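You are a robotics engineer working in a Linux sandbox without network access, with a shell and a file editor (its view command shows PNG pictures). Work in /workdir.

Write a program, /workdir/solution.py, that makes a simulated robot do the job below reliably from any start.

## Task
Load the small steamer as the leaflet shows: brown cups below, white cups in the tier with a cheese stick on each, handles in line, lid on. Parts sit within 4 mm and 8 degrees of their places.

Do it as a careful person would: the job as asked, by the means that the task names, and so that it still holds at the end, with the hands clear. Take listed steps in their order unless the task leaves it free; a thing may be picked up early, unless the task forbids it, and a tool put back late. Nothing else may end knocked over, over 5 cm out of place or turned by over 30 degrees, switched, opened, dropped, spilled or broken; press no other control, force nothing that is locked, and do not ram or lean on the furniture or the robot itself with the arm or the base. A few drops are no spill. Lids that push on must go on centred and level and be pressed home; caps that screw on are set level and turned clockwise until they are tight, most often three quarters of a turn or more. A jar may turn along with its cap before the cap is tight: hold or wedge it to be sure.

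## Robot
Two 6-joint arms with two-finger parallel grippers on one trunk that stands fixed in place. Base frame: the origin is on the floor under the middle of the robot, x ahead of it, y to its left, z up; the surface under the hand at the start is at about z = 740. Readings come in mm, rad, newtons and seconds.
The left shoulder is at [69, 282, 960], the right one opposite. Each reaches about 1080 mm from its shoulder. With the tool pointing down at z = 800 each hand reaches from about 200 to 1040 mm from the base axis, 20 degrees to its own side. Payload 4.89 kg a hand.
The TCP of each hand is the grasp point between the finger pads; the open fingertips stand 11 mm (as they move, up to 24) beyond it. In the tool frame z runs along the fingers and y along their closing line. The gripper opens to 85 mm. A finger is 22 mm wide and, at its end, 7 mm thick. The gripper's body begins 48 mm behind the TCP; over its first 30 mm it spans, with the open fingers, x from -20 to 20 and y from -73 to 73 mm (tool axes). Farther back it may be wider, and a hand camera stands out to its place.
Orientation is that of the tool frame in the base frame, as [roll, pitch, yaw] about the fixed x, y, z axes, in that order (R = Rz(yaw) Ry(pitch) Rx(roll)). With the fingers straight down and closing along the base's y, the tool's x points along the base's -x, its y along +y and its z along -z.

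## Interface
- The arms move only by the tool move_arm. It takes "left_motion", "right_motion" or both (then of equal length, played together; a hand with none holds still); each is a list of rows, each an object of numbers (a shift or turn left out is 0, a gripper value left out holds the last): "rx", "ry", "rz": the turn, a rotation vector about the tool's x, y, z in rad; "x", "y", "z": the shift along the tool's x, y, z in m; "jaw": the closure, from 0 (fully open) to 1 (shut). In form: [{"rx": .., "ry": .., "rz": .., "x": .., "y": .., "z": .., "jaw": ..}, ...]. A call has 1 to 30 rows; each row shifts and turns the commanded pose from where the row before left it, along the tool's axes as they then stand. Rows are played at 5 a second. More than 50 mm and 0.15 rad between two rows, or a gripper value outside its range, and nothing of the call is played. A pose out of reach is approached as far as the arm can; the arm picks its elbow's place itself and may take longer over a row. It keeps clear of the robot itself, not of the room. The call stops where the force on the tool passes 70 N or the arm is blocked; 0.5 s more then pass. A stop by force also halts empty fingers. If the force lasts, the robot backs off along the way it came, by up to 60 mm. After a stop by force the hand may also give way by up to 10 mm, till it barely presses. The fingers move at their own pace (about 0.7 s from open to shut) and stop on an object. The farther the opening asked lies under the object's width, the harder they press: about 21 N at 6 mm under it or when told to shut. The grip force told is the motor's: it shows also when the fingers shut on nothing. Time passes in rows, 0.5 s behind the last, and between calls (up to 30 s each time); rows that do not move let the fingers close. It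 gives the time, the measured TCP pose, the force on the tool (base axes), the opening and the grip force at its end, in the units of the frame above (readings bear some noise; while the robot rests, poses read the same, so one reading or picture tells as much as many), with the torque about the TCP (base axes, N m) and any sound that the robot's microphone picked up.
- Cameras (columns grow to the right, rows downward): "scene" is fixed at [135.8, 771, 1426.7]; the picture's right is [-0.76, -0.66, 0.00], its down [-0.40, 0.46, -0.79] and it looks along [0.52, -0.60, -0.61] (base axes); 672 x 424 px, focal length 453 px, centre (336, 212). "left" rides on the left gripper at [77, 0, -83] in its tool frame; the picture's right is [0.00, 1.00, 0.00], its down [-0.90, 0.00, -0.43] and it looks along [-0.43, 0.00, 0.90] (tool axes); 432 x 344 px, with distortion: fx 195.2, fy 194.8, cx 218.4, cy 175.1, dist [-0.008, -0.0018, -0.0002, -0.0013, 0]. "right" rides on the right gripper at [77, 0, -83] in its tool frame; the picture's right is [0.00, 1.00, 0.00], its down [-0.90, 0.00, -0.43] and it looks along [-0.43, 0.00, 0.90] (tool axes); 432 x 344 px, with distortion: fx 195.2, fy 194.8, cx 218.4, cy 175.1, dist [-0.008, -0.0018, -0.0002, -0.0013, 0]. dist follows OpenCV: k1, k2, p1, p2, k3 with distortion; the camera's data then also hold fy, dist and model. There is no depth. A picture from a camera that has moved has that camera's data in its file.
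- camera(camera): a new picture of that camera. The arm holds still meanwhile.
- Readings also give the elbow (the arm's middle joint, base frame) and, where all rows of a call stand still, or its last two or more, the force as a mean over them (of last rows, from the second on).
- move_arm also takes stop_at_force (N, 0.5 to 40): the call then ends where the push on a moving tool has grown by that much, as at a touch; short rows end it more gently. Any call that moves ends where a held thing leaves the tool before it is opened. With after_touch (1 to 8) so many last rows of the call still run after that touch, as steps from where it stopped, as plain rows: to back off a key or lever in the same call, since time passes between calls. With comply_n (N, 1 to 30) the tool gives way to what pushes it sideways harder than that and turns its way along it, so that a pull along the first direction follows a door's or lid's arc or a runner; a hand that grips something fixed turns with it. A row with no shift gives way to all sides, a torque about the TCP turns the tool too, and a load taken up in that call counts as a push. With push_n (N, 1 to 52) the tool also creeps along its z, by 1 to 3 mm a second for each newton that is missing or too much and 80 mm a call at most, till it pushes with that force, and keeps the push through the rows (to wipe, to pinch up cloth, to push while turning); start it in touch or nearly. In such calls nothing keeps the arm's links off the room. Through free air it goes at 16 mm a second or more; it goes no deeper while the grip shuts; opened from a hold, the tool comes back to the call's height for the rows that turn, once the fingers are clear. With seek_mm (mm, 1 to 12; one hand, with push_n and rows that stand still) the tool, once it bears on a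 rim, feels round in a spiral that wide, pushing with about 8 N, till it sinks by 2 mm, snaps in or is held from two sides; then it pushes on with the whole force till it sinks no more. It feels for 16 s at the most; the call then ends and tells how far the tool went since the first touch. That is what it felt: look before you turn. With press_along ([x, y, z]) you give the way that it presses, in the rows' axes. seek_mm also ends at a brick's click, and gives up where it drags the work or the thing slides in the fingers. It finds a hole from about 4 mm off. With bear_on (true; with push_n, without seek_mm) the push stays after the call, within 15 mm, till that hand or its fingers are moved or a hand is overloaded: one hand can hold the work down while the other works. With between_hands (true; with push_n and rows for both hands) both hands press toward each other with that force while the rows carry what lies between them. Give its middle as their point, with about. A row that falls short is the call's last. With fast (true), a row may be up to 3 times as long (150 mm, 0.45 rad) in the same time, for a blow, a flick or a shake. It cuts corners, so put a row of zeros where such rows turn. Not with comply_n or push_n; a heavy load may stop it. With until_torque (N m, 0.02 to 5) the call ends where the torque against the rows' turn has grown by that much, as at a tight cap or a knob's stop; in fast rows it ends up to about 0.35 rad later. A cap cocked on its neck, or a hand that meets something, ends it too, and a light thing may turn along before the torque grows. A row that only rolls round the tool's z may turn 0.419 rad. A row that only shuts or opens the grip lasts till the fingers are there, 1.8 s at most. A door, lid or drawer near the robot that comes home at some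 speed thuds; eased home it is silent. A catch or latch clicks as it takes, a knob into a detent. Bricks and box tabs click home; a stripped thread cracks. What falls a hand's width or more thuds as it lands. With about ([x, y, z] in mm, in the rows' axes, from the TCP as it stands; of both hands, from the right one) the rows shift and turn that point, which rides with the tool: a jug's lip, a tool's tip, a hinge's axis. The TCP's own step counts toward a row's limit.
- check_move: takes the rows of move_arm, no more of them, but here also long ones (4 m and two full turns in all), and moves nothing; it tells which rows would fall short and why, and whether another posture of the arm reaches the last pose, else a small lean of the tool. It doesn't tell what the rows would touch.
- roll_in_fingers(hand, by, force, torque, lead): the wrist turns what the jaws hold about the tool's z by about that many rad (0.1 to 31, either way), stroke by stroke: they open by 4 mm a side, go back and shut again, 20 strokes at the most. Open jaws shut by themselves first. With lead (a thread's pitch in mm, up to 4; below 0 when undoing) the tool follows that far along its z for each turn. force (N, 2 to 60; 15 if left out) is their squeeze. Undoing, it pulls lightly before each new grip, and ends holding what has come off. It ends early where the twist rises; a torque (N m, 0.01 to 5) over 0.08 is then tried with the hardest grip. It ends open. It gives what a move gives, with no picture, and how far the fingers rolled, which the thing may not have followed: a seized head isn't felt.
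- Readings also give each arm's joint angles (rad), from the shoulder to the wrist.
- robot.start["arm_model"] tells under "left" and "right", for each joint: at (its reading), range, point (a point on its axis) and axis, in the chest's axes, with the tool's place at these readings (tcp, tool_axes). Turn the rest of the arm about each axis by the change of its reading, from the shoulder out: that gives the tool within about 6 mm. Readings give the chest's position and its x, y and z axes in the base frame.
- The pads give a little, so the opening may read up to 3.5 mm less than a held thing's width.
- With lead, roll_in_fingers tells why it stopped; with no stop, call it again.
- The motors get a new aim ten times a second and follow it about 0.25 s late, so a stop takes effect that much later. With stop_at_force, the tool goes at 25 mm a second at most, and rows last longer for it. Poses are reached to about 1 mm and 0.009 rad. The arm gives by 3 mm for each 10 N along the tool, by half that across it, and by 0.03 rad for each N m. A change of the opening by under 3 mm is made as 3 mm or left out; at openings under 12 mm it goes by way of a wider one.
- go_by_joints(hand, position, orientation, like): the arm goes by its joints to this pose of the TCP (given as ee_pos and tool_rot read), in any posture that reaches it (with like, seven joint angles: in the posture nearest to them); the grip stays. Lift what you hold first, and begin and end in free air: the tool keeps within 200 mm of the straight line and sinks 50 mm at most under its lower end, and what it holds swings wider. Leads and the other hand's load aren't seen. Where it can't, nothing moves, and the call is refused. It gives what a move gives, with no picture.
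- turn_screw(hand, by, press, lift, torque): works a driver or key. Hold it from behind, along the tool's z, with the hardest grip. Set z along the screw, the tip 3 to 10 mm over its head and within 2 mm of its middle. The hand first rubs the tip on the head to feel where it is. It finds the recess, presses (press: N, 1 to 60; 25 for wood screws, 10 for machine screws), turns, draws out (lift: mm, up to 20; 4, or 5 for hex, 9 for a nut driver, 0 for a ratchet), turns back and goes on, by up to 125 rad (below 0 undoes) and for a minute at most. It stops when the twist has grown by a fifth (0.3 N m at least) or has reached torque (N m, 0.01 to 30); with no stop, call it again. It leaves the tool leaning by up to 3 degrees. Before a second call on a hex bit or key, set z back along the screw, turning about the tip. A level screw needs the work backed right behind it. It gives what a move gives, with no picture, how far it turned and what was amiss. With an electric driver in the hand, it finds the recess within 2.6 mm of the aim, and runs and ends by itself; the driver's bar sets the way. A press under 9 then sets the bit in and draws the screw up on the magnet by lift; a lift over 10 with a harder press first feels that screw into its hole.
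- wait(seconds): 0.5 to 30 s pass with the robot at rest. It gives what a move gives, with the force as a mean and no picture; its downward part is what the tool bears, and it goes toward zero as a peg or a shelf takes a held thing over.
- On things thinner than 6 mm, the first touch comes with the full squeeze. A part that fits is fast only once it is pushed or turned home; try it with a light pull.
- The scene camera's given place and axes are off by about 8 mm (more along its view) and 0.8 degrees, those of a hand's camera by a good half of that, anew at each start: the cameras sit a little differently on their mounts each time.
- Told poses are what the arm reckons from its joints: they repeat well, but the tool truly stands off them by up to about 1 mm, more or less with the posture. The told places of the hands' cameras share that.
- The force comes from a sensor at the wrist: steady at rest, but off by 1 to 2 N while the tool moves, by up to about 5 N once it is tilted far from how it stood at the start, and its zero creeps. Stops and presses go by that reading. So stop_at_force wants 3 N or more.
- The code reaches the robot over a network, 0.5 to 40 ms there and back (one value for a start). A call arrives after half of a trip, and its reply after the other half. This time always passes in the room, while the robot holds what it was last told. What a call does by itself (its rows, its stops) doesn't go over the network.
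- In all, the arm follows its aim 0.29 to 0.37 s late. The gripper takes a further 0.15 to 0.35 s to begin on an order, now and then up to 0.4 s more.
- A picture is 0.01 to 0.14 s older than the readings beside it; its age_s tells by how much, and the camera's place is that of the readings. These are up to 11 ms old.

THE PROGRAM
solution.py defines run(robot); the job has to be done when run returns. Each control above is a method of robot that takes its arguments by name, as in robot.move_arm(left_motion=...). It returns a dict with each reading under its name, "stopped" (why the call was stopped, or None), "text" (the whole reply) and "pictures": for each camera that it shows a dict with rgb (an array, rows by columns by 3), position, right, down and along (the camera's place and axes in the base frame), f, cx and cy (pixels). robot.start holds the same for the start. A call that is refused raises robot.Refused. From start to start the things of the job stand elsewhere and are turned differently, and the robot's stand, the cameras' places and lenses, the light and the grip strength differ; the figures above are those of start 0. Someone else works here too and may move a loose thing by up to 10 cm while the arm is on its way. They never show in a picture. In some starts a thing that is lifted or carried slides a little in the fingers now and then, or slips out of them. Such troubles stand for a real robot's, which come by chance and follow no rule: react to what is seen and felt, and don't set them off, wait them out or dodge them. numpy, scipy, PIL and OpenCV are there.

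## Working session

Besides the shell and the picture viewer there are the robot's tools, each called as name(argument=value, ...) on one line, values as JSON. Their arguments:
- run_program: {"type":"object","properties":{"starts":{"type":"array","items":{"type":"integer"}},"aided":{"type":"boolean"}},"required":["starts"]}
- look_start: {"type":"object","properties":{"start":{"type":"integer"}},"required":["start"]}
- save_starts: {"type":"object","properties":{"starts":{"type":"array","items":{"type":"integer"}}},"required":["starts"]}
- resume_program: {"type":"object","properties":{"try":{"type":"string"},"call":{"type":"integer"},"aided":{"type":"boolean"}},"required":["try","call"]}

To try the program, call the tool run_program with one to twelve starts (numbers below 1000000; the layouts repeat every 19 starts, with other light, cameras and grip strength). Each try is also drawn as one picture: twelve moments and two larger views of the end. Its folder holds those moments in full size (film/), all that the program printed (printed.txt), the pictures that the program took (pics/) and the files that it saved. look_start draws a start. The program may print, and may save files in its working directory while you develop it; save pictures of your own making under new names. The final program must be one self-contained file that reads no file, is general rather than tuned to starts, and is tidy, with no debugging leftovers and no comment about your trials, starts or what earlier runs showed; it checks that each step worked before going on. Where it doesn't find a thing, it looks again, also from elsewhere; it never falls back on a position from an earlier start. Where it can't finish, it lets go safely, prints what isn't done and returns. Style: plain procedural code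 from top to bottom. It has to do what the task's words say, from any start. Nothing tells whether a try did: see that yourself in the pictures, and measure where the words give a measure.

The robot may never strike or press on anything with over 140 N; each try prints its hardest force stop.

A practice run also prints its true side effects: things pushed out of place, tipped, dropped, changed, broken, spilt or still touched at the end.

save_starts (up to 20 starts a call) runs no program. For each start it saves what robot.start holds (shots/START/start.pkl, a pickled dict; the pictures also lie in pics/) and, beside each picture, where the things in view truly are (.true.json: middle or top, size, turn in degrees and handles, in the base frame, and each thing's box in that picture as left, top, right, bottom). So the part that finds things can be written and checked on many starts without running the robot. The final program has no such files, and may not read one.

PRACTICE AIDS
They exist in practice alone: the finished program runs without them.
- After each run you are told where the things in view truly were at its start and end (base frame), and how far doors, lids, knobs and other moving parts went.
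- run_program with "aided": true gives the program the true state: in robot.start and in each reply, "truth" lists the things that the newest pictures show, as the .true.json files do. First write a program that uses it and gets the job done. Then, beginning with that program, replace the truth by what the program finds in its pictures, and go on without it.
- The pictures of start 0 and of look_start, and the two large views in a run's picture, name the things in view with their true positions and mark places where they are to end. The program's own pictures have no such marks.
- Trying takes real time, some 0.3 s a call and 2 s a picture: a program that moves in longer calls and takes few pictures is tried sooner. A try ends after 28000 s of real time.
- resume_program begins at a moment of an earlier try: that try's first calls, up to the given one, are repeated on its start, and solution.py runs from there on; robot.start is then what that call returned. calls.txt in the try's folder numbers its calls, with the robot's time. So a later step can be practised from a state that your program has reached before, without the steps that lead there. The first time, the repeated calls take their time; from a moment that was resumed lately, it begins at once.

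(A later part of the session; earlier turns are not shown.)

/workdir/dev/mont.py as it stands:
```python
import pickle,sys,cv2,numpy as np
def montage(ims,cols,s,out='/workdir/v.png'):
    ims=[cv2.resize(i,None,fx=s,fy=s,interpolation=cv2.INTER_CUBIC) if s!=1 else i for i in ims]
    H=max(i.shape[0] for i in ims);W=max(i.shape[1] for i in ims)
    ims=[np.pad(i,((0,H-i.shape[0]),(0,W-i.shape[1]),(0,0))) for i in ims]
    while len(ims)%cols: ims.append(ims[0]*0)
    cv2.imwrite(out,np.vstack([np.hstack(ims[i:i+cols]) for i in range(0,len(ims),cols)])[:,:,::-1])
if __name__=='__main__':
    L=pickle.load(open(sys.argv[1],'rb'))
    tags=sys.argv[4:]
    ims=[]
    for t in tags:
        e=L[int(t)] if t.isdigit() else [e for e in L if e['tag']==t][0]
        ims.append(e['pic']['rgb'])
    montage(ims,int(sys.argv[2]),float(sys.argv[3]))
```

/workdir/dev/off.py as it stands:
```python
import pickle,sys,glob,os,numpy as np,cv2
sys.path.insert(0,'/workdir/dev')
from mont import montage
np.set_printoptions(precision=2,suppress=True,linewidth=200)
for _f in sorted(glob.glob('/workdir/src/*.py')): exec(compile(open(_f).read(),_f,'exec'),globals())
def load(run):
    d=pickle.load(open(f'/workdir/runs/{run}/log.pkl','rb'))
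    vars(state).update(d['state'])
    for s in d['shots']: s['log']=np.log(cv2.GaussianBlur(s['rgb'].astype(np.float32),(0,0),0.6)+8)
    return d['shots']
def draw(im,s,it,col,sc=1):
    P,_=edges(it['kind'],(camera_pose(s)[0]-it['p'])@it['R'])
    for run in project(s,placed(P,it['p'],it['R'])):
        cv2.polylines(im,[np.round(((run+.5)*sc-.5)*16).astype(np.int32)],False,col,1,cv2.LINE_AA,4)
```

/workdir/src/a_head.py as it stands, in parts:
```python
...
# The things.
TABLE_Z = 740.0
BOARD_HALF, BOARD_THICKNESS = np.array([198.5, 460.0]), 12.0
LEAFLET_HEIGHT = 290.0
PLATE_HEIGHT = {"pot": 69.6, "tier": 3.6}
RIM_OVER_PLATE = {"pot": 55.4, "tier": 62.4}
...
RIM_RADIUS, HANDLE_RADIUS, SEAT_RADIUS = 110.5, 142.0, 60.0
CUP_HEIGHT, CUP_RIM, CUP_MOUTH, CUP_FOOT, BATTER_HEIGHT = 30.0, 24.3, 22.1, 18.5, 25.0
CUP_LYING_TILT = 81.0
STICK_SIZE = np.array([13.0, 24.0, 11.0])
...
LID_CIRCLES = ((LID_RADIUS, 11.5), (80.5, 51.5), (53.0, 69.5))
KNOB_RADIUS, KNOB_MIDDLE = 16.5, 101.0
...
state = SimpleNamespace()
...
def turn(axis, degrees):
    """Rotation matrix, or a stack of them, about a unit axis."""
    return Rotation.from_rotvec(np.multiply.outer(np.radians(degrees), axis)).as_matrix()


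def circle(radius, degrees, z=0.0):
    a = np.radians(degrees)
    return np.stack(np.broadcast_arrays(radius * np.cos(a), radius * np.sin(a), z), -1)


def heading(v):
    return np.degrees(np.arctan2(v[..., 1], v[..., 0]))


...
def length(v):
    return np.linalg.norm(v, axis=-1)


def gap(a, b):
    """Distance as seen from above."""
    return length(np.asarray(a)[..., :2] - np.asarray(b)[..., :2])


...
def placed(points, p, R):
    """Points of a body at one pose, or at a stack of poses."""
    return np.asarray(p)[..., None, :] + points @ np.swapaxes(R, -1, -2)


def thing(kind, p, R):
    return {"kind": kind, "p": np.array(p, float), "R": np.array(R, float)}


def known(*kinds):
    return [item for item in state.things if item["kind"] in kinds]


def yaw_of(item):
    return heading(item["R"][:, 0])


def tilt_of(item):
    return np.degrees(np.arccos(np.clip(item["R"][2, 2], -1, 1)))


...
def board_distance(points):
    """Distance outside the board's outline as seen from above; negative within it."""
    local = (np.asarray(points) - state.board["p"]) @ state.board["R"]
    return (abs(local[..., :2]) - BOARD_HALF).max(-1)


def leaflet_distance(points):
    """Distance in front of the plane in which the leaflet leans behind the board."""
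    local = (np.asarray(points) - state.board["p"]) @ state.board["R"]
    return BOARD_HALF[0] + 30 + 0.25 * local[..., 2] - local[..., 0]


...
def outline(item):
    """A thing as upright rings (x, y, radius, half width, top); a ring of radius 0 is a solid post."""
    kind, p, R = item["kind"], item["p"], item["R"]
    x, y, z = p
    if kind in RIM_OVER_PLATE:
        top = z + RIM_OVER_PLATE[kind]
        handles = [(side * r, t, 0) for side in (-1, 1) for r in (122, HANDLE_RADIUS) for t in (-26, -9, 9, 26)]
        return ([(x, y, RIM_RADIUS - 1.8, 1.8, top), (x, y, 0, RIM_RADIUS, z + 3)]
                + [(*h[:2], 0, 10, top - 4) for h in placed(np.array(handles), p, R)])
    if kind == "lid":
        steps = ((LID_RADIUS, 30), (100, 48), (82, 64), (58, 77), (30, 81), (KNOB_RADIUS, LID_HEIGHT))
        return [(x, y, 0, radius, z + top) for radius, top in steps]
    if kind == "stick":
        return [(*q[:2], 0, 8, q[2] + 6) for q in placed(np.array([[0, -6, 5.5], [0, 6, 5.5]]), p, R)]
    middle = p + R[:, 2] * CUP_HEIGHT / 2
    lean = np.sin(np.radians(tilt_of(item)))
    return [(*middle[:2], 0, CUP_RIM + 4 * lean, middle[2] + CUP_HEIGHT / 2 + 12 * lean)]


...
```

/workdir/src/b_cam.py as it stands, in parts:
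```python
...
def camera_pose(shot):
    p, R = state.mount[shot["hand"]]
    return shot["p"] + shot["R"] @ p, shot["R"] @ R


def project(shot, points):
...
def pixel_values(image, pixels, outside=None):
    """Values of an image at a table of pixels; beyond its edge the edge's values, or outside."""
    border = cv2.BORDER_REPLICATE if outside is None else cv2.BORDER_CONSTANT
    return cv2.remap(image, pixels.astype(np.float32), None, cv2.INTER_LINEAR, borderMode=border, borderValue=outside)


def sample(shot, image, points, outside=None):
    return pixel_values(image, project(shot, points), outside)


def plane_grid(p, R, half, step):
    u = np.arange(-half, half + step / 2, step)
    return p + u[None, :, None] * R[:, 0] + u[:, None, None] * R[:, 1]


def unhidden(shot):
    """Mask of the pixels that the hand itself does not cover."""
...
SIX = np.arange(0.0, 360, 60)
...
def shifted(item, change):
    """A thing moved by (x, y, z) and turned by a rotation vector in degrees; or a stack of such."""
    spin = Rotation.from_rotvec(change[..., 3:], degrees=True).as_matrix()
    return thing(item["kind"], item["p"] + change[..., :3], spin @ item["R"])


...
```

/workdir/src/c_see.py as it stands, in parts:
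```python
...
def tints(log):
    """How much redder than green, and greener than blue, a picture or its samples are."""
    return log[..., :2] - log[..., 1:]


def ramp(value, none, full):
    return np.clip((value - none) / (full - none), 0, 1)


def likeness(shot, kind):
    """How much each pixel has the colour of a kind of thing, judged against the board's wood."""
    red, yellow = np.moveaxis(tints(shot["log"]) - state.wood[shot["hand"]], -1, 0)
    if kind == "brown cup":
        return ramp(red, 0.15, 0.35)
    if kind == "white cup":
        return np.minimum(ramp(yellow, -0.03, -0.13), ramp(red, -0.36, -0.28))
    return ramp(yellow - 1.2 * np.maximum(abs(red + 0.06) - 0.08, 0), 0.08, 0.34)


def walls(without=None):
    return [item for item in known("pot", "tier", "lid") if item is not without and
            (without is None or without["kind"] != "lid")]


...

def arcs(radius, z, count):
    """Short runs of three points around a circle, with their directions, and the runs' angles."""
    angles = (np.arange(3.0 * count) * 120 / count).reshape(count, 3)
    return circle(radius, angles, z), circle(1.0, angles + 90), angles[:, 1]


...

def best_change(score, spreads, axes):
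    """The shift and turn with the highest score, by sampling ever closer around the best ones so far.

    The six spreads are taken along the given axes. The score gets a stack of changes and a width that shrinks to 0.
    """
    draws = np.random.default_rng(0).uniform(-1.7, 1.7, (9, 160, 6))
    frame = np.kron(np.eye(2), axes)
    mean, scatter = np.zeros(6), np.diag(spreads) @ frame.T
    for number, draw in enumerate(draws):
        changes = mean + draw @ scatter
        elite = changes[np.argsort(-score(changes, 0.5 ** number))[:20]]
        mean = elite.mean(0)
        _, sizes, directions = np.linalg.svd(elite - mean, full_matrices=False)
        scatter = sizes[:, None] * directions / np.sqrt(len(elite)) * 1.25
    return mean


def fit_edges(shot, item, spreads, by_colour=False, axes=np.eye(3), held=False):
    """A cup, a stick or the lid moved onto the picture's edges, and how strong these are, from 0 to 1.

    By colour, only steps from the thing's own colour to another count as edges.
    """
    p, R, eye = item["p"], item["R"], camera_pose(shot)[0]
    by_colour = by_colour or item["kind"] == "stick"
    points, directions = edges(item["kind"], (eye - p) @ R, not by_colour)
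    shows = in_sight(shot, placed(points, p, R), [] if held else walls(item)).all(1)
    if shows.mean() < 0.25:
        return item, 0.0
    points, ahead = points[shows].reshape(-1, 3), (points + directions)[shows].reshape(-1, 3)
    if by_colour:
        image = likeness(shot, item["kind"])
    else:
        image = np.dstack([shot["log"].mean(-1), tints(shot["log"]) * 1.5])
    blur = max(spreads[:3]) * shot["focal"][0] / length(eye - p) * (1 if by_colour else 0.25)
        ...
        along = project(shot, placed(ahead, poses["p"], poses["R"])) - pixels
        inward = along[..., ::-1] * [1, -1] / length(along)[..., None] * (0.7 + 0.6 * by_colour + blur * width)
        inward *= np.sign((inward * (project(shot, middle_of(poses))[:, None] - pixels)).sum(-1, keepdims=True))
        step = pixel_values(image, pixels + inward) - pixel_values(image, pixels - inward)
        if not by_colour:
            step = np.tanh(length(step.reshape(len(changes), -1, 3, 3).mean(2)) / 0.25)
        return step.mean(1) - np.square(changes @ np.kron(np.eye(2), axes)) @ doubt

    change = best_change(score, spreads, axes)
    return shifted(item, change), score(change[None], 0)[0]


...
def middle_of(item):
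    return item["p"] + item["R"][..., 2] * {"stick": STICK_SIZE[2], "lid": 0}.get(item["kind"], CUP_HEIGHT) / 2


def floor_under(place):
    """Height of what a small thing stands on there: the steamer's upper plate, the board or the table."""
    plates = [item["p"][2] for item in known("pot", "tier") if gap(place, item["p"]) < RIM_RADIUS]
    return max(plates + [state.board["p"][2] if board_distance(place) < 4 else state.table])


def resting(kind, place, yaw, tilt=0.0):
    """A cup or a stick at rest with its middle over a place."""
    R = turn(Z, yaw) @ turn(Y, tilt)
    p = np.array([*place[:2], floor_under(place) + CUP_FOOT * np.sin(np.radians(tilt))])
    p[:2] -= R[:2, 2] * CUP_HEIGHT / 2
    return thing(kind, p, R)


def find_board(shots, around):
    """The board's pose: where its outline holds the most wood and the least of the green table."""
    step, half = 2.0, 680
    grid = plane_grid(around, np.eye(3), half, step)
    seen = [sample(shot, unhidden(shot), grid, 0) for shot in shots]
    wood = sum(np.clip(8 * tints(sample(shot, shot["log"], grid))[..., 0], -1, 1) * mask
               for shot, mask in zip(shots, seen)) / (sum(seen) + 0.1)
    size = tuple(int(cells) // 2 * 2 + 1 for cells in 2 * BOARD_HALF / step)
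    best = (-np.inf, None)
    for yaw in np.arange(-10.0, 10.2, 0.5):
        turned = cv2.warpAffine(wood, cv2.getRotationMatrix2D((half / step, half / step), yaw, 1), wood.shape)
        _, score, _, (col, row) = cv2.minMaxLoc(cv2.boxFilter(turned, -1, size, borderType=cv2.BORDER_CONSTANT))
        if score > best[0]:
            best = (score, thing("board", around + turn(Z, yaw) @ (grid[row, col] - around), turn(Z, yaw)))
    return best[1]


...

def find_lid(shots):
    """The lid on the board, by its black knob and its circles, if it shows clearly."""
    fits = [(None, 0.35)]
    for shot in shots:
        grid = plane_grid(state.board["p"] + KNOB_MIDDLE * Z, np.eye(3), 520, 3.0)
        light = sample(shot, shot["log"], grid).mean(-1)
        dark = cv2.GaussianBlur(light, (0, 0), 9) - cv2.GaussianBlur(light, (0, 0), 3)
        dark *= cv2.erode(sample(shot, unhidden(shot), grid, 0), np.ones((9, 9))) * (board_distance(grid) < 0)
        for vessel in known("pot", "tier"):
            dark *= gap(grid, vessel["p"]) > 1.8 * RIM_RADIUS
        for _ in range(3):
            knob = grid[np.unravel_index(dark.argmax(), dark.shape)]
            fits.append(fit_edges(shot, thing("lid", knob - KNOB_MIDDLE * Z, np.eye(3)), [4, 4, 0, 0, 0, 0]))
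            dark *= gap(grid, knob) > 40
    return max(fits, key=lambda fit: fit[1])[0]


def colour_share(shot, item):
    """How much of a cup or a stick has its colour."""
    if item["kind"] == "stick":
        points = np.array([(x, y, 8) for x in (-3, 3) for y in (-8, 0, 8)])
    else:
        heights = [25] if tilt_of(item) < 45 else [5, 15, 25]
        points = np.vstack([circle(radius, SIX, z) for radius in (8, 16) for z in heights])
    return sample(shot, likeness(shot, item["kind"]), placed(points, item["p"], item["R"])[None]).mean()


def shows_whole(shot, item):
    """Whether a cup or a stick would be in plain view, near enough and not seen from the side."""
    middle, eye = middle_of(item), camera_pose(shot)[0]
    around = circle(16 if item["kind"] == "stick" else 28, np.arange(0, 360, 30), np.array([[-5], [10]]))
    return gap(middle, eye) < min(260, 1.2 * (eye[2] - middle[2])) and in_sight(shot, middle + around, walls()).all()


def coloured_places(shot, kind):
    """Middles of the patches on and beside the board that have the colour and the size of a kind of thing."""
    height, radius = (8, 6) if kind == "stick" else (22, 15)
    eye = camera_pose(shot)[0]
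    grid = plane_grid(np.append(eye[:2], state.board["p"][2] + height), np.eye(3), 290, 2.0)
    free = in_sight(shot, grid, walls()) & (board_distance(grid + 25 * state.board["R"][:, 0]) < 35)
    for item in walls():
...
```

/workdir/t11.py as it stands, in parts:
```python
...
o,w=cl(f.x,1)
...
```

```bash
cd /workdir && cp -r src src_v0 && python3 - <<'E'
p='src/c_see.py'; s=open(p).read()
s=s.replace('''    if kind == "white cup":
        return np.minimum(ramp(yellow, -0.03, -0.13), ramp(red, -0.36, -0.28))
    return ramp(yellow - 1.2 * np.maximum(abs(red + 0.06) - 0.08, 0), 0.08, 0.34)
''','''    if kind == "stick":
        return ramp(yellow - 1.2 * np.maximum(abs(red + 0.06) - 0.08, 0), 0.08, 0.34)
    return ramp(yellow - 0.38 * np.minimum(red, 0), -0.04, -0.10)
''')
old=s[s.index('def walls('):s.index('def arcs(')]
new='''def others(item, *kinds):
    return [other for other in known(*kinds) if other is not item]


def in_sight(shot, points, hiding):
    """Which of a table of points are in the picture, and hidden neither by the hand nor by the given round things."""
    eye = camera_pose(shot)[0]
    seen = sample(shot, unhidden(shot), points, 0) > 0.99
    for item in hiding:
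        radius = CUP_RIM if item["kind"] in CUPS else RIM_RADIUS
        top = item["p"][2] + RIM_OVER_PLATE.get(item["kind"], CUP_HEIGHT)
        share = np.clip((top - points[..., 2:]) / (eye[2] - points[..., 2:]), 0, 1)
        within = gap(np.linspace(points, points + (eye - points) * share, 5), item["p"]) < radius
        seen &= within.all(0) | ~within.any(0)
    return seen


'''
s=s.replace(old,new)
s=s.replace('[] if held else walls(item)','[] if held or item["kind"] == "lid" else known(*BIG)')
s=s[:s.index('def find_lid(')]+'''def find_lid(shots):
    """The lid on the board, by its black knob, its grey metal and its circles, if it shows clearly."""
    best = (0.8, None)
    for shot in shots:
        grid = plane_grid(state.board["p"] + KNOB_MIDDLE * Z, np.eye(3), 580, 3.0)
        light = sample(shot, shot["log"], grid).mean(-1)
        dark = cv2.GaussianBlur(light, (0, 0), 9) - cv2.GaussianBlur(light, (0, 0), 3)
        dark *= cv2.erode(sample(shot, unhidden(shot), grid, 0), np.ones((9, 9))) * (board_distance(grid) < 60)
        for vessel in known("pot", "tier"):
            dark *= gap(grid, vessel["p"]) > 1.8 * RIM_RADIUS
        for _ in range(3):
            knob = grid[np.unravel_index(dark.argmax(), dark.shape)]
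            lid, strength = fit_edges(shot, thing("lid", knob - KNOB_MIDDLE * Z, np.eye(3)), [4, 4, 0, 0, 0, 0])
            score = (dark.max() + 2 * strength) * colour_share(shot, lid)
            if score > best[0]:
                best = (score, lid)
            dark *= gap(grid, knob) > 40
    return best[1]


def colour_share(shot, item):
    """How much of a cup, a stick or the lid has its colour."""
    if item["kind"] == "stick":
        points = np.array([(x, y, 8) for x in (-3, 3) for y in (-8, 0, 8)])
    elif item["kind"] == "lid":
        points = circle(LID_CIRCLES[2][0], np.arange(0, 360, 15), LID_CIRCLES[2][1])
    else:
        heights = [BATTER_HEIGHT] if tilt_of(item) < 45 else [5, 15, 25]
        points = np.vstack([circle(radius, SIX, z) for radius in (13, 17) for z in heights])
    return sample(shot, likeness(shot, item["kind"]), placed(points, item["p"], item["R"])[None]).mean()


def shows_whole(shot, item):
    """Whether a cup or a stick would be in plain view, near enough and not seen from the side."""
    middle, eye = middle_of(item), camera_pose(shot)[0]
    radius, heights = (12, [[2], [5]]) if item["kind"] == "stick" else (25, [[12], [16]])
    around = middle + circle(radius, np.arange(0, 360, 30), np.array(heights))
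    hiding = [other for other in known(*BIG, *CUPS) if other["kind"] in BIG or gap(middle_of(other), middle) > 30]
    return gap(middle, eye) < min(250, 1.1 * (eye[2] - middle[2])) and in_sight(shot, around, hiding).mean() > 0.9


def rim_map(shot, grid, step):
    """How much each point of a grid looks like the middle of a cup's thin, bright rim."""
    light = sample(shot, shot["log"], grid).mean(-1)
    total = 0
    for angle in np.arange(0.0, 360, 20):
        inside, on, outside = (
            cv2.warpAffine(light, np.column_stack([np.eye(2), circle(-radius / step, angle)[:2]]), light.shape,
                           borderMode=cv2.BORDER_REPLICATE) for radius in (20.4, 23.2, 26.5))
        total = total + np.clip((on - np.maximum(inside, outside)) / 0.06, -1, 1)
    return total / 18


def likely_places(shot, kind, vessel, lying):
    """Middles of the patches that look like a kind of thing, in a vessel or else on and beside the board."""
    eye, step = camera_pose(shot)[0], 1.5
    height, radius = (8, 6) if kind == "stick" else (CUP_FOOT if lying else CUP_HEIGHT, 15)
    if vessel:
        height += BATTER_HEIGHT if kind == "stick" and vessel["kind"] == "tier" else 0
        grid = plane_grid(vessel["p"] + height * Z, np.eye(3), 130, step)
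        free = gap(grid, vessel["p"]) < RIM_RADIUS - 3
    else:
        grid = plane_grid(np.append(eye[:2], state.board["p"][2] + height), np.eye(3), 280, step)
        behind = eye + (grid - eye) * (eye[2] - state.table) / (eye[2] - grid[..., 2:])
        front = ((behind if lying else grid) - state.board["p"]) @ state.board["R"][:, 0] + BOARD_HALF[0]
        free = (front > 3 - state.margin) & (board_distance(grid) < 90) & (leaflet_distance(behind) > 0)
        for item in known(*BIG):
            free &= gap(grid, item["p"]) > RIM_RADIUS + 3
    free &= in_sight(shot, grid, known(*BIG))
    for cup in known(*CUPS) if lying else ():
        free &= (gap(grid, cup["p"]) > CUP_RIM + 8) | (tilt_of(cup) > 45)
    disc = cv2.getStructuringElement(cv2.MORPH_ELLIPSE, (int(2 * radius / step) + 1,) * 2).astype(np.float32)
    score = cv2.filter2D(sample(shot, likeness(shot, kind), grid) * free, -1, disc / disc.sum())
    if kind == "white cup" and not lying:
        score *= ramp(rim_map(shot, grid, step), -0.2, 0.8)
    places = []
    while score.max() > 0.35 and len(places) < 12:
        peak = grid[np.unravel_index(score.argmax(), score.shape)]
        weight = np.maximum(score - 0.8 * score.max(), 0) * (gap(grid, peak) < 2.5 * radius)
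        places.append(np.tensordot(weight, grid, 2) / weight.sum())
        score[gap(grid, places[-1]) < 2 * radius + 8] = 0
    return places


def identify(shot, kind, place, lying):
    """The cup or the stick that explains the picture at a place, if any."""
    if kind == "stick":
        fits = [fit_edges(shot, resting(kind, place, yaw), [2, 2, 0, 0, 0, 30]) for yaw in (0, 90)]
        spreads, needed = [1.5, 1.5, 0, 0, 0, 8], 0.3
    elif lying:
        fits = [fit_edges(shot, resting(kind, place, yaw, CUP_LYING_TILT), [7, 7, 0, 0, 0, 15]) for yaw in range(0, 360, 30)]
        spreads, needed = [2, 2, 0, 0, 0, 5], 0.45
    else:
        fits = [fit_edges(shot, resting(kind, place, 0), [2, 2, 0, 0, 0, 0] if kind == "white cup" else [5, 5, 0, 0, 0, 0],
                          kind == "brown cup")]
        spreads, needed = [1.5, 1.5, 0, 0, 0, 0], 0.35
    item = max(fits, key=lambda fit: fit[1])[0]
    item, strength = fit_edges(shot, resting(kind, middle_of(item), yaw_of(item), tilt_of(item)), spreads)
    item["dbg"] = (strength, colour_share(shot, item))
    return item if strength > needed and colour_share(shot, item) > 0.4 else None
'''
s=s.replace('walls()','known(*BIG)')
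open(p,'w').write(s)
p='src/a_head.py'; s=open(p).read()
s=s.replace('''TABLE_Z = 740.0
''','''BIG, CUPS = ("pot", "tier", "lid"), ("brown cup", "white cup")
SMALL = (*CUPS, "stick")
TABLE_Z = 740.0
''')
open(p,'w').write(s)
E
cat > t15.py <<'E'
exec(open('/workdir/dev/off.py').read())
import time
for run in sys.argv[1:]:
    S=load(run); state.margin=35
    state.things=[t for t in state.things if t and t['kind']!='lid']
    lid=find_lid([S[0],S[1]]+S[-4:] if run>'009' else [S[0],S[1]]+S[14:18]); state.things.append(lid)
    truth={tuple(t['centre']):t for s in S for t in s['truth']}
    print(run,'lid',gap(lid['p'],[c for c,t in truth.items() if 'lid' in t['name']][0]).round(1))
    V=[s for s in S if s['tag']=='look_at<run'][2:6]
    for kind in SMALL:
        key=kind.split()[0]
        got=[];t0=time.time();miss=0
        for s in V:
            f=[it for pl in likely_places(s,kind,None,False) if (it:=identify(s,kind,pl,False)) and shows_whole(s,it)]
            got+=f
            for c,t in truth.items():
                if key in t['name'] and t['tilt']<20 and shows_whole(s,resting(kind,c,0)) and not any(gap(it['p'],c)<8 for it in f): miss+=1
        U=[]
        for it in got:
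            if not any(gap(it['p'],u['p'])<12 for u in U): U.append(it)
        e=[min(gap(it['p'],c) for c,t in truth.items() if key in t['name']) for it in got]
        d=np.array([it['dbg'] for it in got])
        print('  ',kind,len(U),'of',len(got),'miss',miss,'err',np.round(max(x for x in e if x<15),1),'min str/share',d.min(0),'unlisted',[(it['p'][:2].round().tolist(),np.round(it['dbg'],2).tolist()) for it,x in zip(got,e) if x>=15 and any(it is u for u in U)],round(time.time()-t0,1))
E
(python3 t15.py 009_start6 009_start8 009_start9 > o1 2>&1 &  python3 t15.py 009_start12 008_start3 008_start5 008_start10 > o2 2>&1; wait; cat o1 o2)
```

```text
009_start6 lid 1.5
   brown cup 6 of 9 miss 0 err 2.7 min str/share [0.86 0.5 ] unlisted [([729.0, 384.0], [0.93, 1.0])] 1.1
   white cup 5 of 9 miss 0 err 4.3 min str/share [0.43 0.99] unlisted [([728.0, -424.0], [0.56, 1.0])] 1.3
   stick 6 of 12 miss 0 err 2.1 min str/share [0.72 0.81] unlisted [([730.0, -239.0], [0.84, 1.0])] 0.9
009_start8 lid 2.0
   brown cup 6 of 9 miss 0 err 1.4 min str/share [0.84 0.43] unlisted [([629.0, 483.0], [0.91, 1.0])] 0.9
   white cup 5 of 10 miss 0 err 3.7 min str/share [0.46 1.  ] unlisted [([610.0, -311.0], [0.46, 1.0])] 1.3
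   stick 6 of 15 miss 0 err 2.9 min str/share [0.69 0.94] unlisted [([624.0, -68.0], [0.9, 0.98])] 0.9
009_start9 lid 2.1
   brown cup 6 of 9 miss 1 err 1.8 min str/share [0.82 0.48] unlisted [([779.0, 484.0], [0.93, 0.98])] 1.1
   white cup 6 of 10 miss 0 err 4.4 min str/share [0.64 1.  ] unlisted [([767.0, -250.0], [0.64, 1.0]), ([767.0, -335.0], [0.65, 1.0])] 1.2
   stick 6 of 13 miss 0 err 2.4 min str/share [0.74 0.96] unlisted [([675.0, -4.0], [0.79, 0.96]), ([667.0, -111.0], [0.82, 0.97])] 1.0
009_start12 lid 1.2
   brown cup 6 of 9 miss 0 err 2.2 min str/share [0.77 0.44] unlisted [([670.0, 340.0], [0.86, 0.99])] 1.0
   white cup 6 of 10 miss 0 err 4.8 min str/share [0.41 1.  ] unlisted [([679.0, -388.0], [0.54, 1.0]), ([682.0, -468.0], [0.43, 1.0])] 1.2
   stick 6 of 14 miss 0 err 9.5 min str/share [0.5  0.91] unlisted [([668.0, -169.0], [0.86, 1.0]), ([610.0, -53.0], [0.81, 0.98])] 1.1
008_start3 lid 4.3
   brown cup 6 of 9 miss 1 err 4.0 min str/share [0.82 0.51] unlisted [([630.0, 383.0], [0.9, 0.97])] 1.1
   white cup 6 of 10 miss 0 err 4.9 min str/share [0.48 0.99] unlisted [([626.0, -343.0], [0.63, 1.0]), ([629.0, -424.0], [0.54, 1.0])] 1.3
   stick 6 of 13 miss 0 err 2.6 min str/share [0.72 0.96] unlisted [([664.0, -79.0], [0.86, 1.0]), ([656.0, -184.0], [0.78, 0.98])] 1.0
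008_start5 lid 2.3
   brown cup 6 of 10 miss 0 err 2.2 min str/share [0.78 0.47] unlisted [([628.0, 383.0], [0.9, 0.93])] 1.1
   white cup 6 of 10 miss 0 err 6.2 min str/share [0.44 1.  ] unlisted [([633.0, -344.0], [0.6, 1.0]), ([675.0, -435.0], [0.49, 1.0])] 1.2
   stick 6 of 12 miss 0 err 4.7 min str/share [0.67 0.96] unlisted [([528.0, -43.0], [0.82, 0.99]), ([526.0, -162.0], [0.79, 0.99])] 1.0
008_start10 lid 1.1
   brown cup 6 of 9 miss 0 err 1.6 min str/share [0.81 0.5 ] unlisted [([778.0, 482.0], [0.89, 0.99])] 0.9
   white cup 6 of 10 miss 0 err 3.4 min str/share [0.59 1.  ] unlisted [([778.0, -244.0], [0.68, 1.0]), ([779.0, -325.0], [0.62, 1.0])] 1.2
   stick 6 of 14 miss 0 err 3.4 min str/share [0.76 0.97] unlisted [([749.0, -39.0], [0.9, 1.0]), ([733.0, -114.0], [0.83, 0.99])] 1.0
```

```bash
cd /workdir && cat > t16.py <<'E'
exec(open('/workdir/dev/off.py').read())
ims=[]
for run in ('009_start6','009_start9','009_start12','009_start8'):
    S=load(run); state.margin=35
    state.things=[t for t in state.things if t]
    truth={tuple(t['centre']):t for s in S for t in s['truth']}
    V=[s for s in S if s['tag']=='look_at<run'][2:6]
    for kind in CUPS:
      for s in V:
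        eye=camera_pose(s)[0]
        for pl in likely_places(s,kind,None,False):
            c=min(truth,key=lambda c:gap(c,pl))
            if gap(c,pl)>10 or not shows_whole(s,resting(kind,c,0)): continue
            it=identify(s,kind,pl,False)
            tr=resting(kind,c,0)
            u=(np.array(c)-eye)[:2];d=length(u);u/=d
            if it is None or (kind=='white cup' and gap(it['p'],c)>2.5) or it['dbg'][1]<0.5:
                if it is not None: print(run,kind,int(d),'place',((pl-c)[:2]@u).round(1),'fit',((it['p']-c)[:2]@u).round(1),np.round(it['dbg'],2))
                im=cv2.resize(s['rgb'],None,fx=6,fy=6,interpolation=cv2.INTER_CUBIC);im0=im.copy()
                draw(im,s,tr,(0,255,255),6)
                if it: draw(im,s,it,(255,0,255),6)
                q=project(s,middle_of(tr)[None])[0].round().astype(int)*6
                ims+=[np.pad(i,((150,150),(150,150),(0,0)))[q[1]+20:q[1]+280,q[0]+20:q[0]+280] for i in (im0,im)]
montage(ims[:30],6,1)
E
python3 t16.py
```

```text
009_start6 white cup 245 place 2.1 fit -2.6 [0.63 1.  ]
009_start6 white cup 53 place 0.4 fit -3.1 [0.63 0.99]
009_start6 white cup 87 place -0.1 fit -3.8 [0.66 1.  ]
009_start6 white cup 219 place 0.9 fit -4.2 [0.59 1.  ]
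009_start6 white cup 230 place -0.2 fit -1.1 [0.57 0.99]
009_start6 white cup 30 place -0.1 fit -1.7 [0.43 1.  ]
009_start6 white cup 83 place 0.3 fit -2.9 [0.6 1. ]
009_start9 brown cup 90 place 4.9 fit 1.0 [0.88 0.48]
009_start9 white cup 100 place -0.8 fit -4.2 [0.7 1. ]
009_start12 white cup 50 place 0.8 fit -2.9 [0.52 1.  ]
009_start12 white cup 126 place 1.4 fit -1.6 [0.55 1.  ]
009_start12 white cup 145 place 1.3 fit -3.4 [0.6 1. ]
009_start12 white cup 105 place 1.1 fit -1.3 [0.55 1.  ]
009_start12 white cup 173 place 1.9 fit 4.1 [0.48 1.  ]
009_start12 white cup 104 place 1.7 fit 0.6 [0.47 1.  ]
009_start12 white cup 93 place 1.1 fit -2.9 [0.54 1.  ]
009_start8 white cup 164 place 1.0 fit -2.5 [0.72 1.  ]
009_start8 white cup 246 place 1.2 fit -2.7 [0.7 1. ]
009_start8 white cup 119 place 2.0 fit -1.6 [0.63 1.  ]
009_start8 white cup 82 place -0.1 fit -3.4 [0.58 1.  ]
009_start8 white cup 118 place -0.4 fit -3.2 [0.58 1.  ]
009_start8 white cup 210 place -0.2 fit -3.3 [0.52 1.  ]
009_start8 white cup 49 place 0.2 fit -2.6 [0.5 1. ]
009_start8 white cup 230 place 2.8 fit -1.3 [0.62 1.  ]
```

View /workdir/v.png

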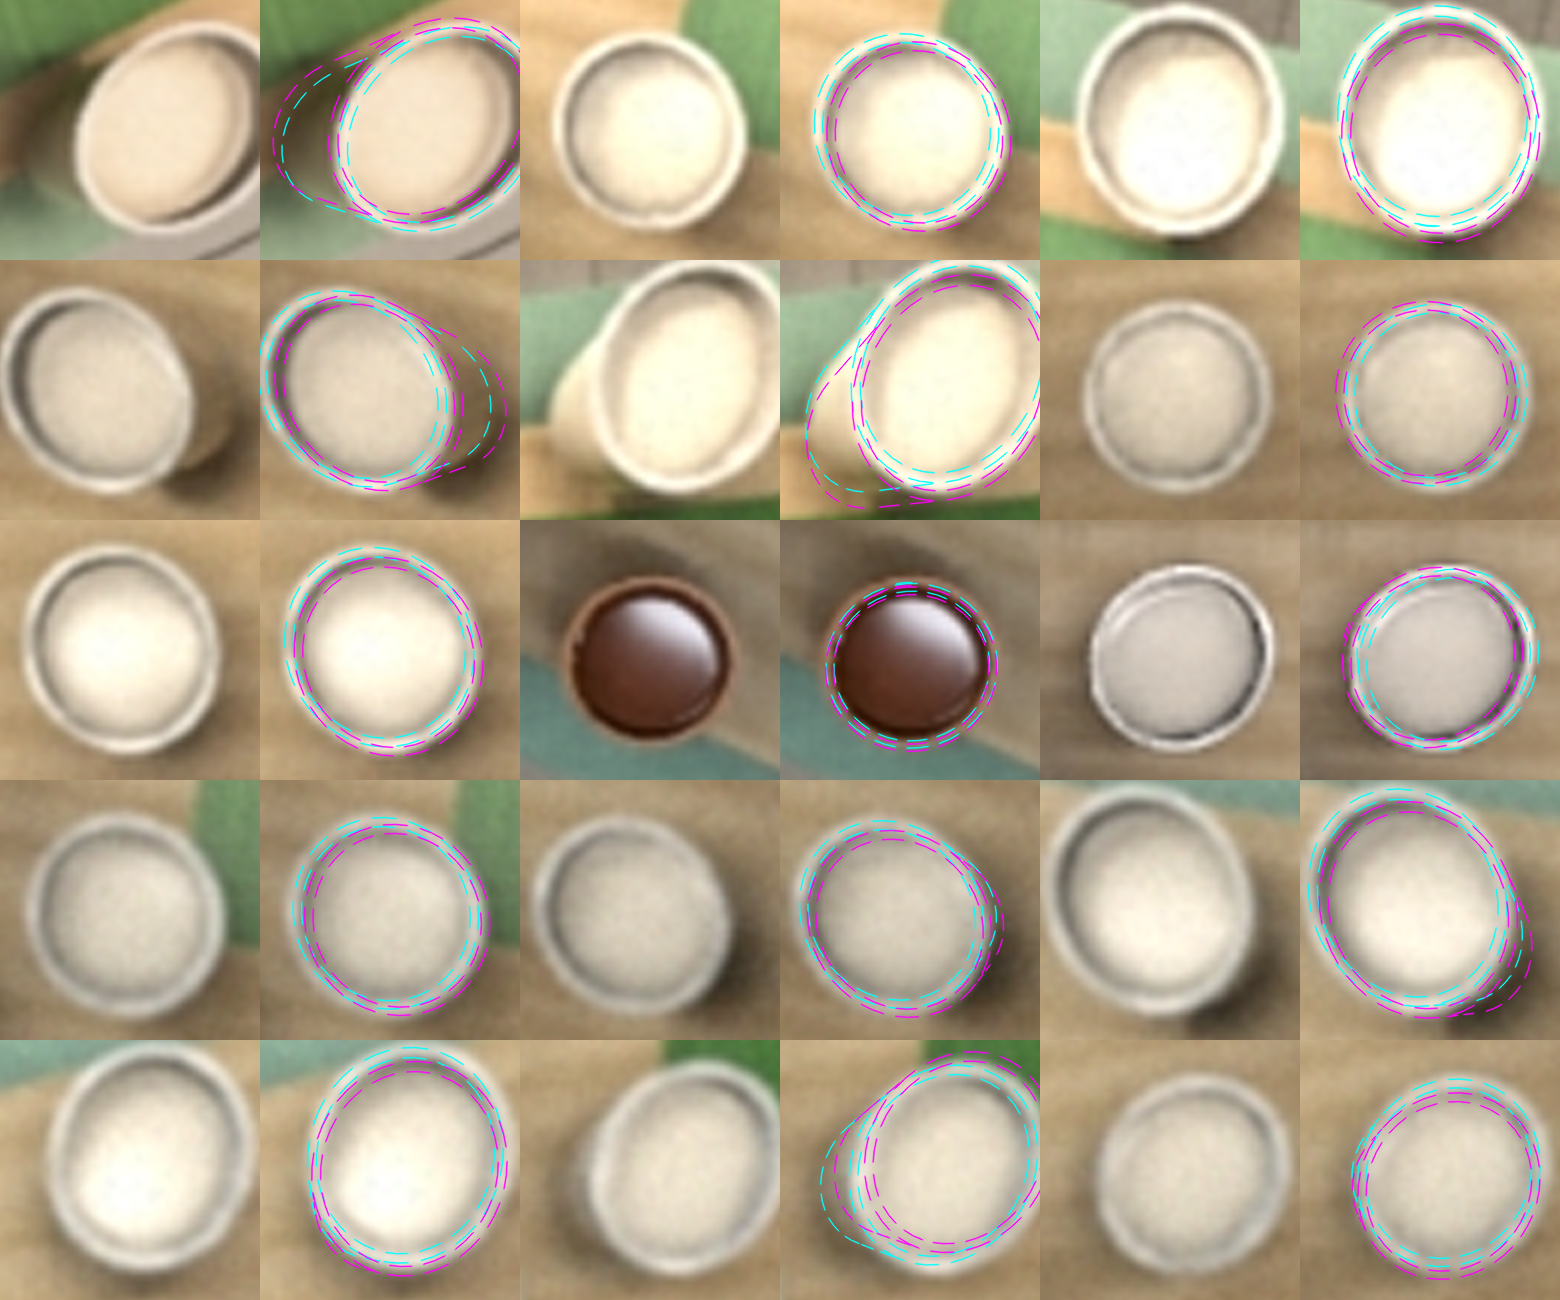

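```bash
cd /workdir && python3 - <<'E'
p='src/c_see.py'; s=open(p).read()
old=s[s.index('def arcs('):s.index('def best_change(')]
new='''def arcs(radius, z, count, sign=0):
    """Edge runs around a circle."""
    angles = (np.arange(3.0 * count) * 120 / count).reshape(count, 3)
    return [(circle(radius, run, z), circle(1.0, run + 90), z * Z, sign) for run in angles]


def edges(kind, eye):
    """The edges that show from eye, in the thing's own axes, as runs of three points.

    Returns the points, their directions, a point on the inner side of each run, and whether the picture gets
    brighter (1) or darker (-1) toward that side, or may do either (0).
    """
    runs = []
    if kind == "stick":
        centre = STICK_SIZE * Z / 2
        for along, a, b in ((X, Y, Z), (Y, Z, X), (Z, X, Y)):
            for faces in ([a, b], [a, -b], [-a, b], [-a, -b]):
                middle = centre + np.sum(faces, 0) * STICK_SIZE / 2
                if np.prod(np.array(faces) @ (eye - middle)) < 0:
                    points = middle + np.outer([-0.3, 0, 0.3], along) * STICK_SIZE
                    runs += [(points, np.tile(along, (3, 1)), centre, 0)] * (2 if along is Y else 1)
    elif kind == "lid":
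        for radius, z in LID_CIRCLES:
            runs += arcs(radius, z, int(radius / 4))
    else:
        flare = (CUP_RIM - CUP_FOOT) / CUP_HEIGHT
        mouth, bottom = eye[2] > CUP_HEIGHT + 0.15 * length(eye), eye[2] < 0
        circles = [(arcs(CUP_RIM, CUP_HEIGHT, 16, int(mouth and kind == "white cup")), mouth), (arcs(CUP_FOOT, 0, 16), bottom)]
        for around, whole in circles:
            runs += [run for run in around if whole or circle(1.0, heading(run[0][1]), -flare) @ eye > CUP_FOOT]
        runs += arcs(CUP_MOUTH, CUP_HEIGHT, 16, -1) if mouth else []
        turning = (CUP_FOOT + flare * eye[2]) / length(eye[:2])
        if abs(turning) < 0.9:
            for angle in heading(eye) + np.degrees(np.arccos(turning)) * np.array([-1, 1]):
                for z in np.linspace(3, CUP_HEIGHT - 5, 6).reshape(2, 3):
                    runs.append((circle(CUP_FOOT + flare * z, angle, z), np.tile(circle(flare, angle, 1.0), (3, 1)),
                                 z[1] * Z, 0))
    return [np.array(part) for part in zip(*runs)]


'''
s=s.replace(old,new)
old=s[s.index('    points, directions = edges(item["kind"]'):s.index('    change = best_change(score, spreads, axes)')]
new='''    points, directions, inner, signs = edges(item["kind"], (eye - p) @ R)
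    shows = in_sight(shot, placed(points, p, R), [] if held or item["kind"] == "lid" else known(*BIG)).all(1)
    shows &= (signs >= 0) | (not by_colour)
    if shows.mean() < 0.25:
        return item, 0.0
    model = np.concatenate([points, points + directions, inner[:, None]], 1)[shows]
    signs = signs[shows]
    if by_colour:
        image = likeness(shot, item["kind"])
    else:
        image = np.dstack([shot["log"].mean(-1), tints(shot["log"]) * 1.5])
    blur = max(spreads[:3]) * shot["focal"][0] / length(eye - p) * (1 if by_colour else 0.25)
    doubt = np.divide(0.004, np.square(spreads), out=np.zeros(6), where=np.array(spreads) > 0)

    def score(changes, width):
        poses = shifted(item, changes)
        pixels = project(shot, placed(model.reshape(-1, 3), poses["p"], poses["R"])).reshape(len(changes), -1, 7, 2)
        on, along, within = pixels[:, :, :3], pixels[:, :, 3:6] - pixels[:, :, :3], pixels[:, :, 6:] - pixels[:, :, :3]
        inward = along[..., ::-1] * [1, -1] / length(along)[..., None] * (0.7 + 0.6 * by_colour + blur * width)
        inward *= np.sign((inward * within).sum(-1, keepdims=True))
        step = np.subtract(*(pixel_values(image, (on + side * inward).reshape(len(changes), -1, 2)) for side in (1, -1)))
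        if not by_colour:
            step = step.reshape(len(changes), -1, 3, 3).mean(2)
            step = np.tanh(np.where(signs, signs * step[..., 0], length(step)) / 0.25)
        return step.mean(1) - np.square(changes @ np.kron(np.eye(2), axes)) @ doubt

'''
s=s.replace(old,new)
s=s.replace("spreads, needed = [1.5, 1.5, 0, 0, 0, 0], 0.35","spreads, needed = [1.5, 1.5, 0, 0, 0, 0], 0.25")
s=s.replace("colour_share(shot, item) > 0.4 else","colour_share(shot, item) > 0.25 else")
open(p,'w').write(s)
p='dev/off.py'; s=open(p).read()
s=s.replace("P,_=edges(it['kind'],(camera_pose(s)[0]-it['p'])@it['R'])","P=edges(it['kind'],(camera_pose(s)[0]-it['p'])@it['R'])[0]")
open(p,'w').write(s)
E
sed -i "s/,'unlisted',.*round(time/,round(time/" t15.py
(python3 t15.py 009_start6 009_start8 009_start9 > o1 2>&1 &  python3 t15.py 009_start12 008_start3 008_start5 008_start10 > o2 2>&1; wait; cat o1 o2)
```

```text
009_start6 lid 1.5
   brown cup 6 of 9 miss 0 err 2.2 min str/share [0.79 0.5 ] 1.2
   white cup 5 of 9 miss 0 err 1.0 min str/share [0.31 0.98] 1.5
   stick 6 of 12 miss 0 err 2.1 min str/share [0.72 0.81] 1.0
009_start8 lid 2.0
   brown cup 6 of 9 miss 0 err 0.9 min str/share [0.82 0.43] 1.1
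   white cup 5 of 10 miss 0 err 2.3 min str/share [0.3 1. ] 1.5
   stick 6 of 15 miss 0 err 2.9 min str/share [0.69 0.94] 1.1
009_start9 lid 2.1
   brown cup 6 of 10 miss 0 err 2.3 min str/share [0.75 0.29] 1.3
   white cup 6 of 10 miss 0 err 1.5 min str/share [0.55 1.  ] 1.5
   stick 6 of 13 miss 0 err 2.4 min str/share [0.74 0.96] 1.1
009_start12 lid 1.2
   brown cup 6 of 9 miss 0 err 2.0 min str/share [0.72 0.43] 1.2
   white cup 5 of 9 miss 0 err 2.1 min str/share [0.25 1.  ] 1.4
   stick 6 of 14 miss 0 err 9.5 min str/share [0.5  0.91] 1.2
008_start3 lid 4.3
   brown cup 6 of 10 miss 0 err 3.9 min str/share [0.79 0.34] 1.3
   white cup 6 of 10 miss 0 err 2.7 min str/share [0.41 0.99] 1.5
   stick 6 of 13 miss 0 err 2.6 min str/share [0.72 0.96] 1.1
008_start5 lid 2.3
   brown cup 6 of 10 miss 0 err 1.4 min str/share [0.75 0.47] 1.3
   white cup 6 of 10 miss 0 err 4.5 min str/share [0.28 1.  ] 1.4
   stick 6 of 12 miss 0 err 4.7 min str/share [0.67 0.96] 1.1
008_start10 lid 1.1
   brown cup 6 of 9 miss 0 err 1.6 min str/share [0.79 0.5 ] 1.2
   white cup 6 of 10 miss 0 err 1.4 min str/share [0.43 1.  ] 1.6
   stick 6 of 14 miss 0 err 3.4 min str/share [0.76 0.97] 1.2
```

```bash
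cd /workdir && python3 - <<'E'
p='src/c_see.py'; s=open(p).read()
old=s[s.index('def floor_under('):s.index('def find_board(')]
new='''def floor_under(kind, place):
    """Height of what a small thing rests on there: a cup's batter, a vessel's plate, the board or the table."""
    floors = [item["p"][2] for item in known("pot", "tier") if gap(place, item["p"]) < RIM_RADIUS]
    floors += [cup["p"][2] + BATTER_HEIGHT for cup in known(*CUPS)
               if kind == "stick" and tilt_of(cup) < 45 and gap(place, cup["p"]) < CUP_MOUTH - 6]
    return max(floors + [state.board["p"][2] if board_distance(place) < 3 else state.table])


def resting(kind, place, floor, yaw=0.0, tilt=0.0):
    """A thing at rest on a level, with its middle over a place."""
    R = turn(Z, yaw) @ turn(Y, tilt)
    p = np.array([*place[:2], floor + CUP_FOOT * np.sin(np.radians(tilt)) + PLATE_HEIGHT.get(kind, 0)])
    p[:2] -= R[:2, 2] * CUP_HEIGHT / 2
    return thing(kind, p, R)


'''
s=s.replace(old,new)
s=s.replace('''        heights = [BATTER_HEIGHT] if tilt_of(item) < 45 else [5, 15, 25]
        points = np.vstack([circle(radius, SIX, z) for radius in (13, 17) for z in heights])
''','''        rings = [(15, 27), (19, 29), (23, 30)] if tilt_of(item) < 45 else [(13, 5), (14, 15), (16, 25)]
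        points = np.vstack([circle(radius, np.arange(0, 360, 30), z) for radius, z in rings])
''')
s=s.replace('''    height, radius = (8, 6) if kind == "stick" else (CUP_FOOT if lying else CUP_HEIGHT, 15)
    if vessel:
        height += BATTER_HEIGHT if kind == "stick" and vessel["kind"] == "tier" else 0
        grid = plane_grid(vessel["p"] + height * Z, np.eye(3), 130, step)
''','''    height, radius = seen_size(kind, lying)
    if vessel:
        height += BATTER_HEIGHT if kind == "stick" else 0
        grid = plane_grid(vessel["p"] + height * Z, np.eye(3), 130, step)
''')
s=s.replace('''def likely_places(''','''def seen_size(kind, lying):
    """Height over the floor and radius of the patch that a small thing shows from above."""
    return (8, 6) if kind == "stick" else (21, 15) if lying else (CUP_HEIGHT, 21)


def likely_places(''')
s=s.replace("score[gap(grid, places[-1]) < 2 * radius + 8] = 0","score[gap(grid, places[-1]) < 2 * radius + 5] = 0")
s=s.replace("(gap(grid, peak) < 2.5 * radius)","(gap(grid, peak) < 15)")
s=s[:s.index('def identify(')]+'''def rests(shot, kind, place, lying):
    """The spots, with their floors, where a small thing that is seen at a place may be resting."""
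    eye, height = camera_pose(shot)[0], seen_size(kind, lying)[0]
    ray = (place - eye) / (place[2] - eye[2])
    spots = []
    for floor in {floor_under(kind, place + ray * dz) for dz in range(-30, 31, 5)}:
        spot = eye + ray * (floor + height - eye[2])
        if any(floor_under(kind, near) == floor for near in spot + circle(3, SIX)):
            spots.append((spot, floor))
    return spots


def identify(shot, kind, place, lying):
    """The cup or the stick that explains the picture at a place, if any."""
    if kind == "stick":
        yaws, wide, fine, needed = (0, 90), [2, 2, 0, 0, 0, 30], [1.5, 1.5, 0, 0, 0, 8], 0.35
    elif lying:
        yaws, wide, fine, needed = range(0, 360, 30), [7, 7, 0, 0, 0, 15], [2, 2, 0, 0, 0, 5], 0.45
    elif kind == "brown cup":
        yaws, wide, fine, needed = (0,), [5, 5, 0, 0, 0, 0], [1.5, 1.5, 0, 0, 0, 0], 0.5
    else:
        yaws, wide, fine, needed = (0,), [2, 2, 0, 0, 0, 0], [1, 1, 0, 0, 0, 0], 0.18
    best = (None, needed)
    for spot, floor in rests(shot, kind, place, lying):
        guesses = [resting(kind, spot, floor, yaw, CUP_LYING_TILT * lying) for yaw in yaws]
        item = max((fit_edges(shot, guess, wide, kind == "brown cup") for guess in guesses), key=lambda fit: fit[1])[0]
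        item, strength = fit_edges(shot, item, fine)
        item["dbg"] = (strength, colour_share(shot, item))
        if strength > best[1] and colour_share(shot, item) > 0.25:
            best = (item, strength)
    return best[0]
'''
open(p,'w').write(s)
E
sed -i "s/resting(kind,c,0)/resting(kind,c,752)/" t15.py
(python3 t15.py 009_start6 009_start8 009_start9 > o1 2>&1 &  python3 t15.py 009_start12 008_start3 008_start5 008_start10 > o2 2>&1; wait; cat o1 o2)
cat > t17.py <<'E'
exec(open('/workdir/dev/off.py').read())
import time
for run in sys.argv[1:]:
    S=load(run); state.margin=35
    state.things=[t for t in state.things if t]
    truth={tuple(t['centre']):t for s in S for t in s['truth']}
    ly=[c for c,t in truth.items() if t['tilt']>20]
    V=[s for s in S if s['tag']=='look_at<run'][2:]
    for kind in CUPS:
        for s in V:
            for pl in likely_places(s,kind,None,False):
                it=identify(s,kind,pl,False)
                if it and shows_whole(s,it) and not any(gap(it['p'],o['p'])<15 for o in known(kind)): state.things.append(it)
    print(run,ly,[len(known(k)) for k in CUPS])
    for s in V:
      for kind in CUPS:
        t0=time.time()
        for pl in likely_places(s,kind,None,True):
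            it=identify(s,kind,pl,True)
            if it and shows_whole(s,it): print('  ',s['id'],kind,pl.round(),middle_of(it).round(),round(yaw_of(it)),np.round(it['dbg'],2),round(time.time()-t0,1))
            elif any(gap(pl,c)<30 for c in ly): print('   missed',s['id'],pl.round(),it and middle_of(it).round())
E
(python3 t17.py 009_start6 009_start8 009_start9 > o1 2>&1 &  python3 t17.py 008_start6 008_start8 008_start5 > o2 2>&1; wait; cat o1 o2)
```

```text
009_start6 lid 1.5
   brown cup 6 of 9 miss 0 err 2.2 min str/share [0.79 0.45] 1.2
   white cup 5 of 9 miss 0 err 1.0 min str/share [0.31 0.98] 1.7
   stick 6 of 12 miss 0 err 2.1 min str/share [0.72 0.8 ] 1.1
009_start8 lid 2.0
   brown cup 6 of 9 miss 0 err 0.9 min str/share [0.82 0.37] 1.2
   white cup 5 of 10 miss 0 err 2.3 min str/share [0.3 1. ] 1.8
   stick 6 of 17 miss 0 err 7.9 min str/share [0.46 0.94] 1.1
009_start9 lid 2.1
   brown cup 6 of 10 miss 0 err 2.3 min str/share [0.75 0.32] 1.3
   white cup 6 of 10 miss 0 err 1.5 min str/share [0.55 1.  ] 1.5
   stick 6 of 14 miss 0 err 5.8 min str/share [0.43 0.94] 1.2
009_start12 lid 1.2
   brown cup 6 of 9 miss 0 err 2.0 min str/share [0.72 0.32] 1.1
   white cup 6 of 10 miss 0 err 2.1 min str/share [0.23 1.  ] 1.5
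   stick 6 of 14 miss 0 err 9.4 min str/share [0.5  0.91] 1.2
008_start3 lid 4.3
   brown cup 6 of 9 miss 1 err 3.9 min str/share [0.79 0.33] 1.3
   white cup 6 of 10 miss 0 err 2.7 min str/share [0.4  0.96] 1.5
   stick 6 of 15 miss 0 err 12.2 min str/share [0.36 0.7 ] 1.2
008_start5 lid 2.3
   brown cup 6 of 10 miss 0 err 1.3 min str/share [0.76 0.41] 1.3
   white cup 6 of 10 miss 0 err 4.5 min str/share [0.28 0.99] 1.4
   stick 6 of 13 miss 0 err 10.9 min str/share [0.4  0.73] 1.2
008_start10 lid 1.1
   brown cup 6 of 9 miss 0 err 1.6 min str/share [0.8  0.38] 1.0
   white cup 6 of 10 miss 0 err 1.4 min str/share [0.43 1.  ] 1.4
   stick 6 of 15 miss 1 err 9.0 min str/share [0.5  0.97] 1.1
009_start6 [(581.0, -346.0, 761.0)] [6, 5]
   14 white cup [857. 441. 773.] [854. 457. 761.] 112 [0.61 0.33] 1.1
009_start8 [(487.0, -172.0, 761.0)] [6, 5]
   14 white cup [753. 541. 773.] [748. 552. 773.] 111 [0.62 0.33] 1.1
   16 white cup [ 498. -170.  773.] [ 498. -166.  761.] 178 [0.52 0.55] 0.6
   17 white cup [ 499. -175.  773.] [ 487. -170.  761.] -162 [0.78 1.  ] 0.6
009_start9 [] [6, 6]
008_start6 [(581.0, -346.0, 761.0)] [6, 5]
   14 white cup [857. 439. 773.] [848. 451. 773.] 112 [0.61 0.33] 1.1
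   18 white cup [ 589. -346.  773.] [ 581. -345.  761.] -176 [0.68 1.  ] 0.5
   19 white cup [ 589. -345.  773.] [ 581. -345.  761.] -176 [0.69 1.  ] 0.5
008_start8 [(487.0, -172.0, 761.0)] [6, 5]
   15 white cup [815. 227. 773.] [814. 236. 773.] 91 [0.6  0.35] 0.6
   15 white cup [858. 224. 773.] [855. 235. 773.] 87 [0.65 0.34] 1.1
   missed 16 [ 498. -172.  773.] [ 500. -172.  761.]
   17 white cup [ 497. -178.  773.] [ 485. -173.  761.] -161 [0.79 1.  ] 0.6
008_start5 [(484.0, 91.0, 745.0)] [6, 6]
   15 white cup [601. -77. 773.] [587. -75. 773.] 175 [0.6  0.33] 0.6
   16 white cup [594.  56. 773.] [585.  58. 773.] 144 [0.7  0.26] 0.6
```

```bash
cd /workdir && python3 - <<'E'
import json,glob,pickle
seen=set()
for f in sorted(glob.glob('shots/*/pics/*.true.json')):
    d=json.load(open(f))
    for t in (d if isinstance(d,list) else d.get('things',d)):
        k=(f.split('/')[1],tuple(t['centre']))
        if k not in seen and (t['tilt']>0 or t['foot_top_z'][0]!=752): print(k,t['name'],t['yaw'],t['tilt'],t['size'],t['foot_top_z'])
        seen.add(k)
E
```

```text
('5', (484.0, 91.0, 745.0)) cheese stick -88.0 180 [13.0, 24.0, 11.0] [740.0, 751.0]
('6', (581.0, -346.0, 761.0)) white batter cup 90.0 81 [48.0, 48.0, 30.0] [725.0, 796.0]
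```

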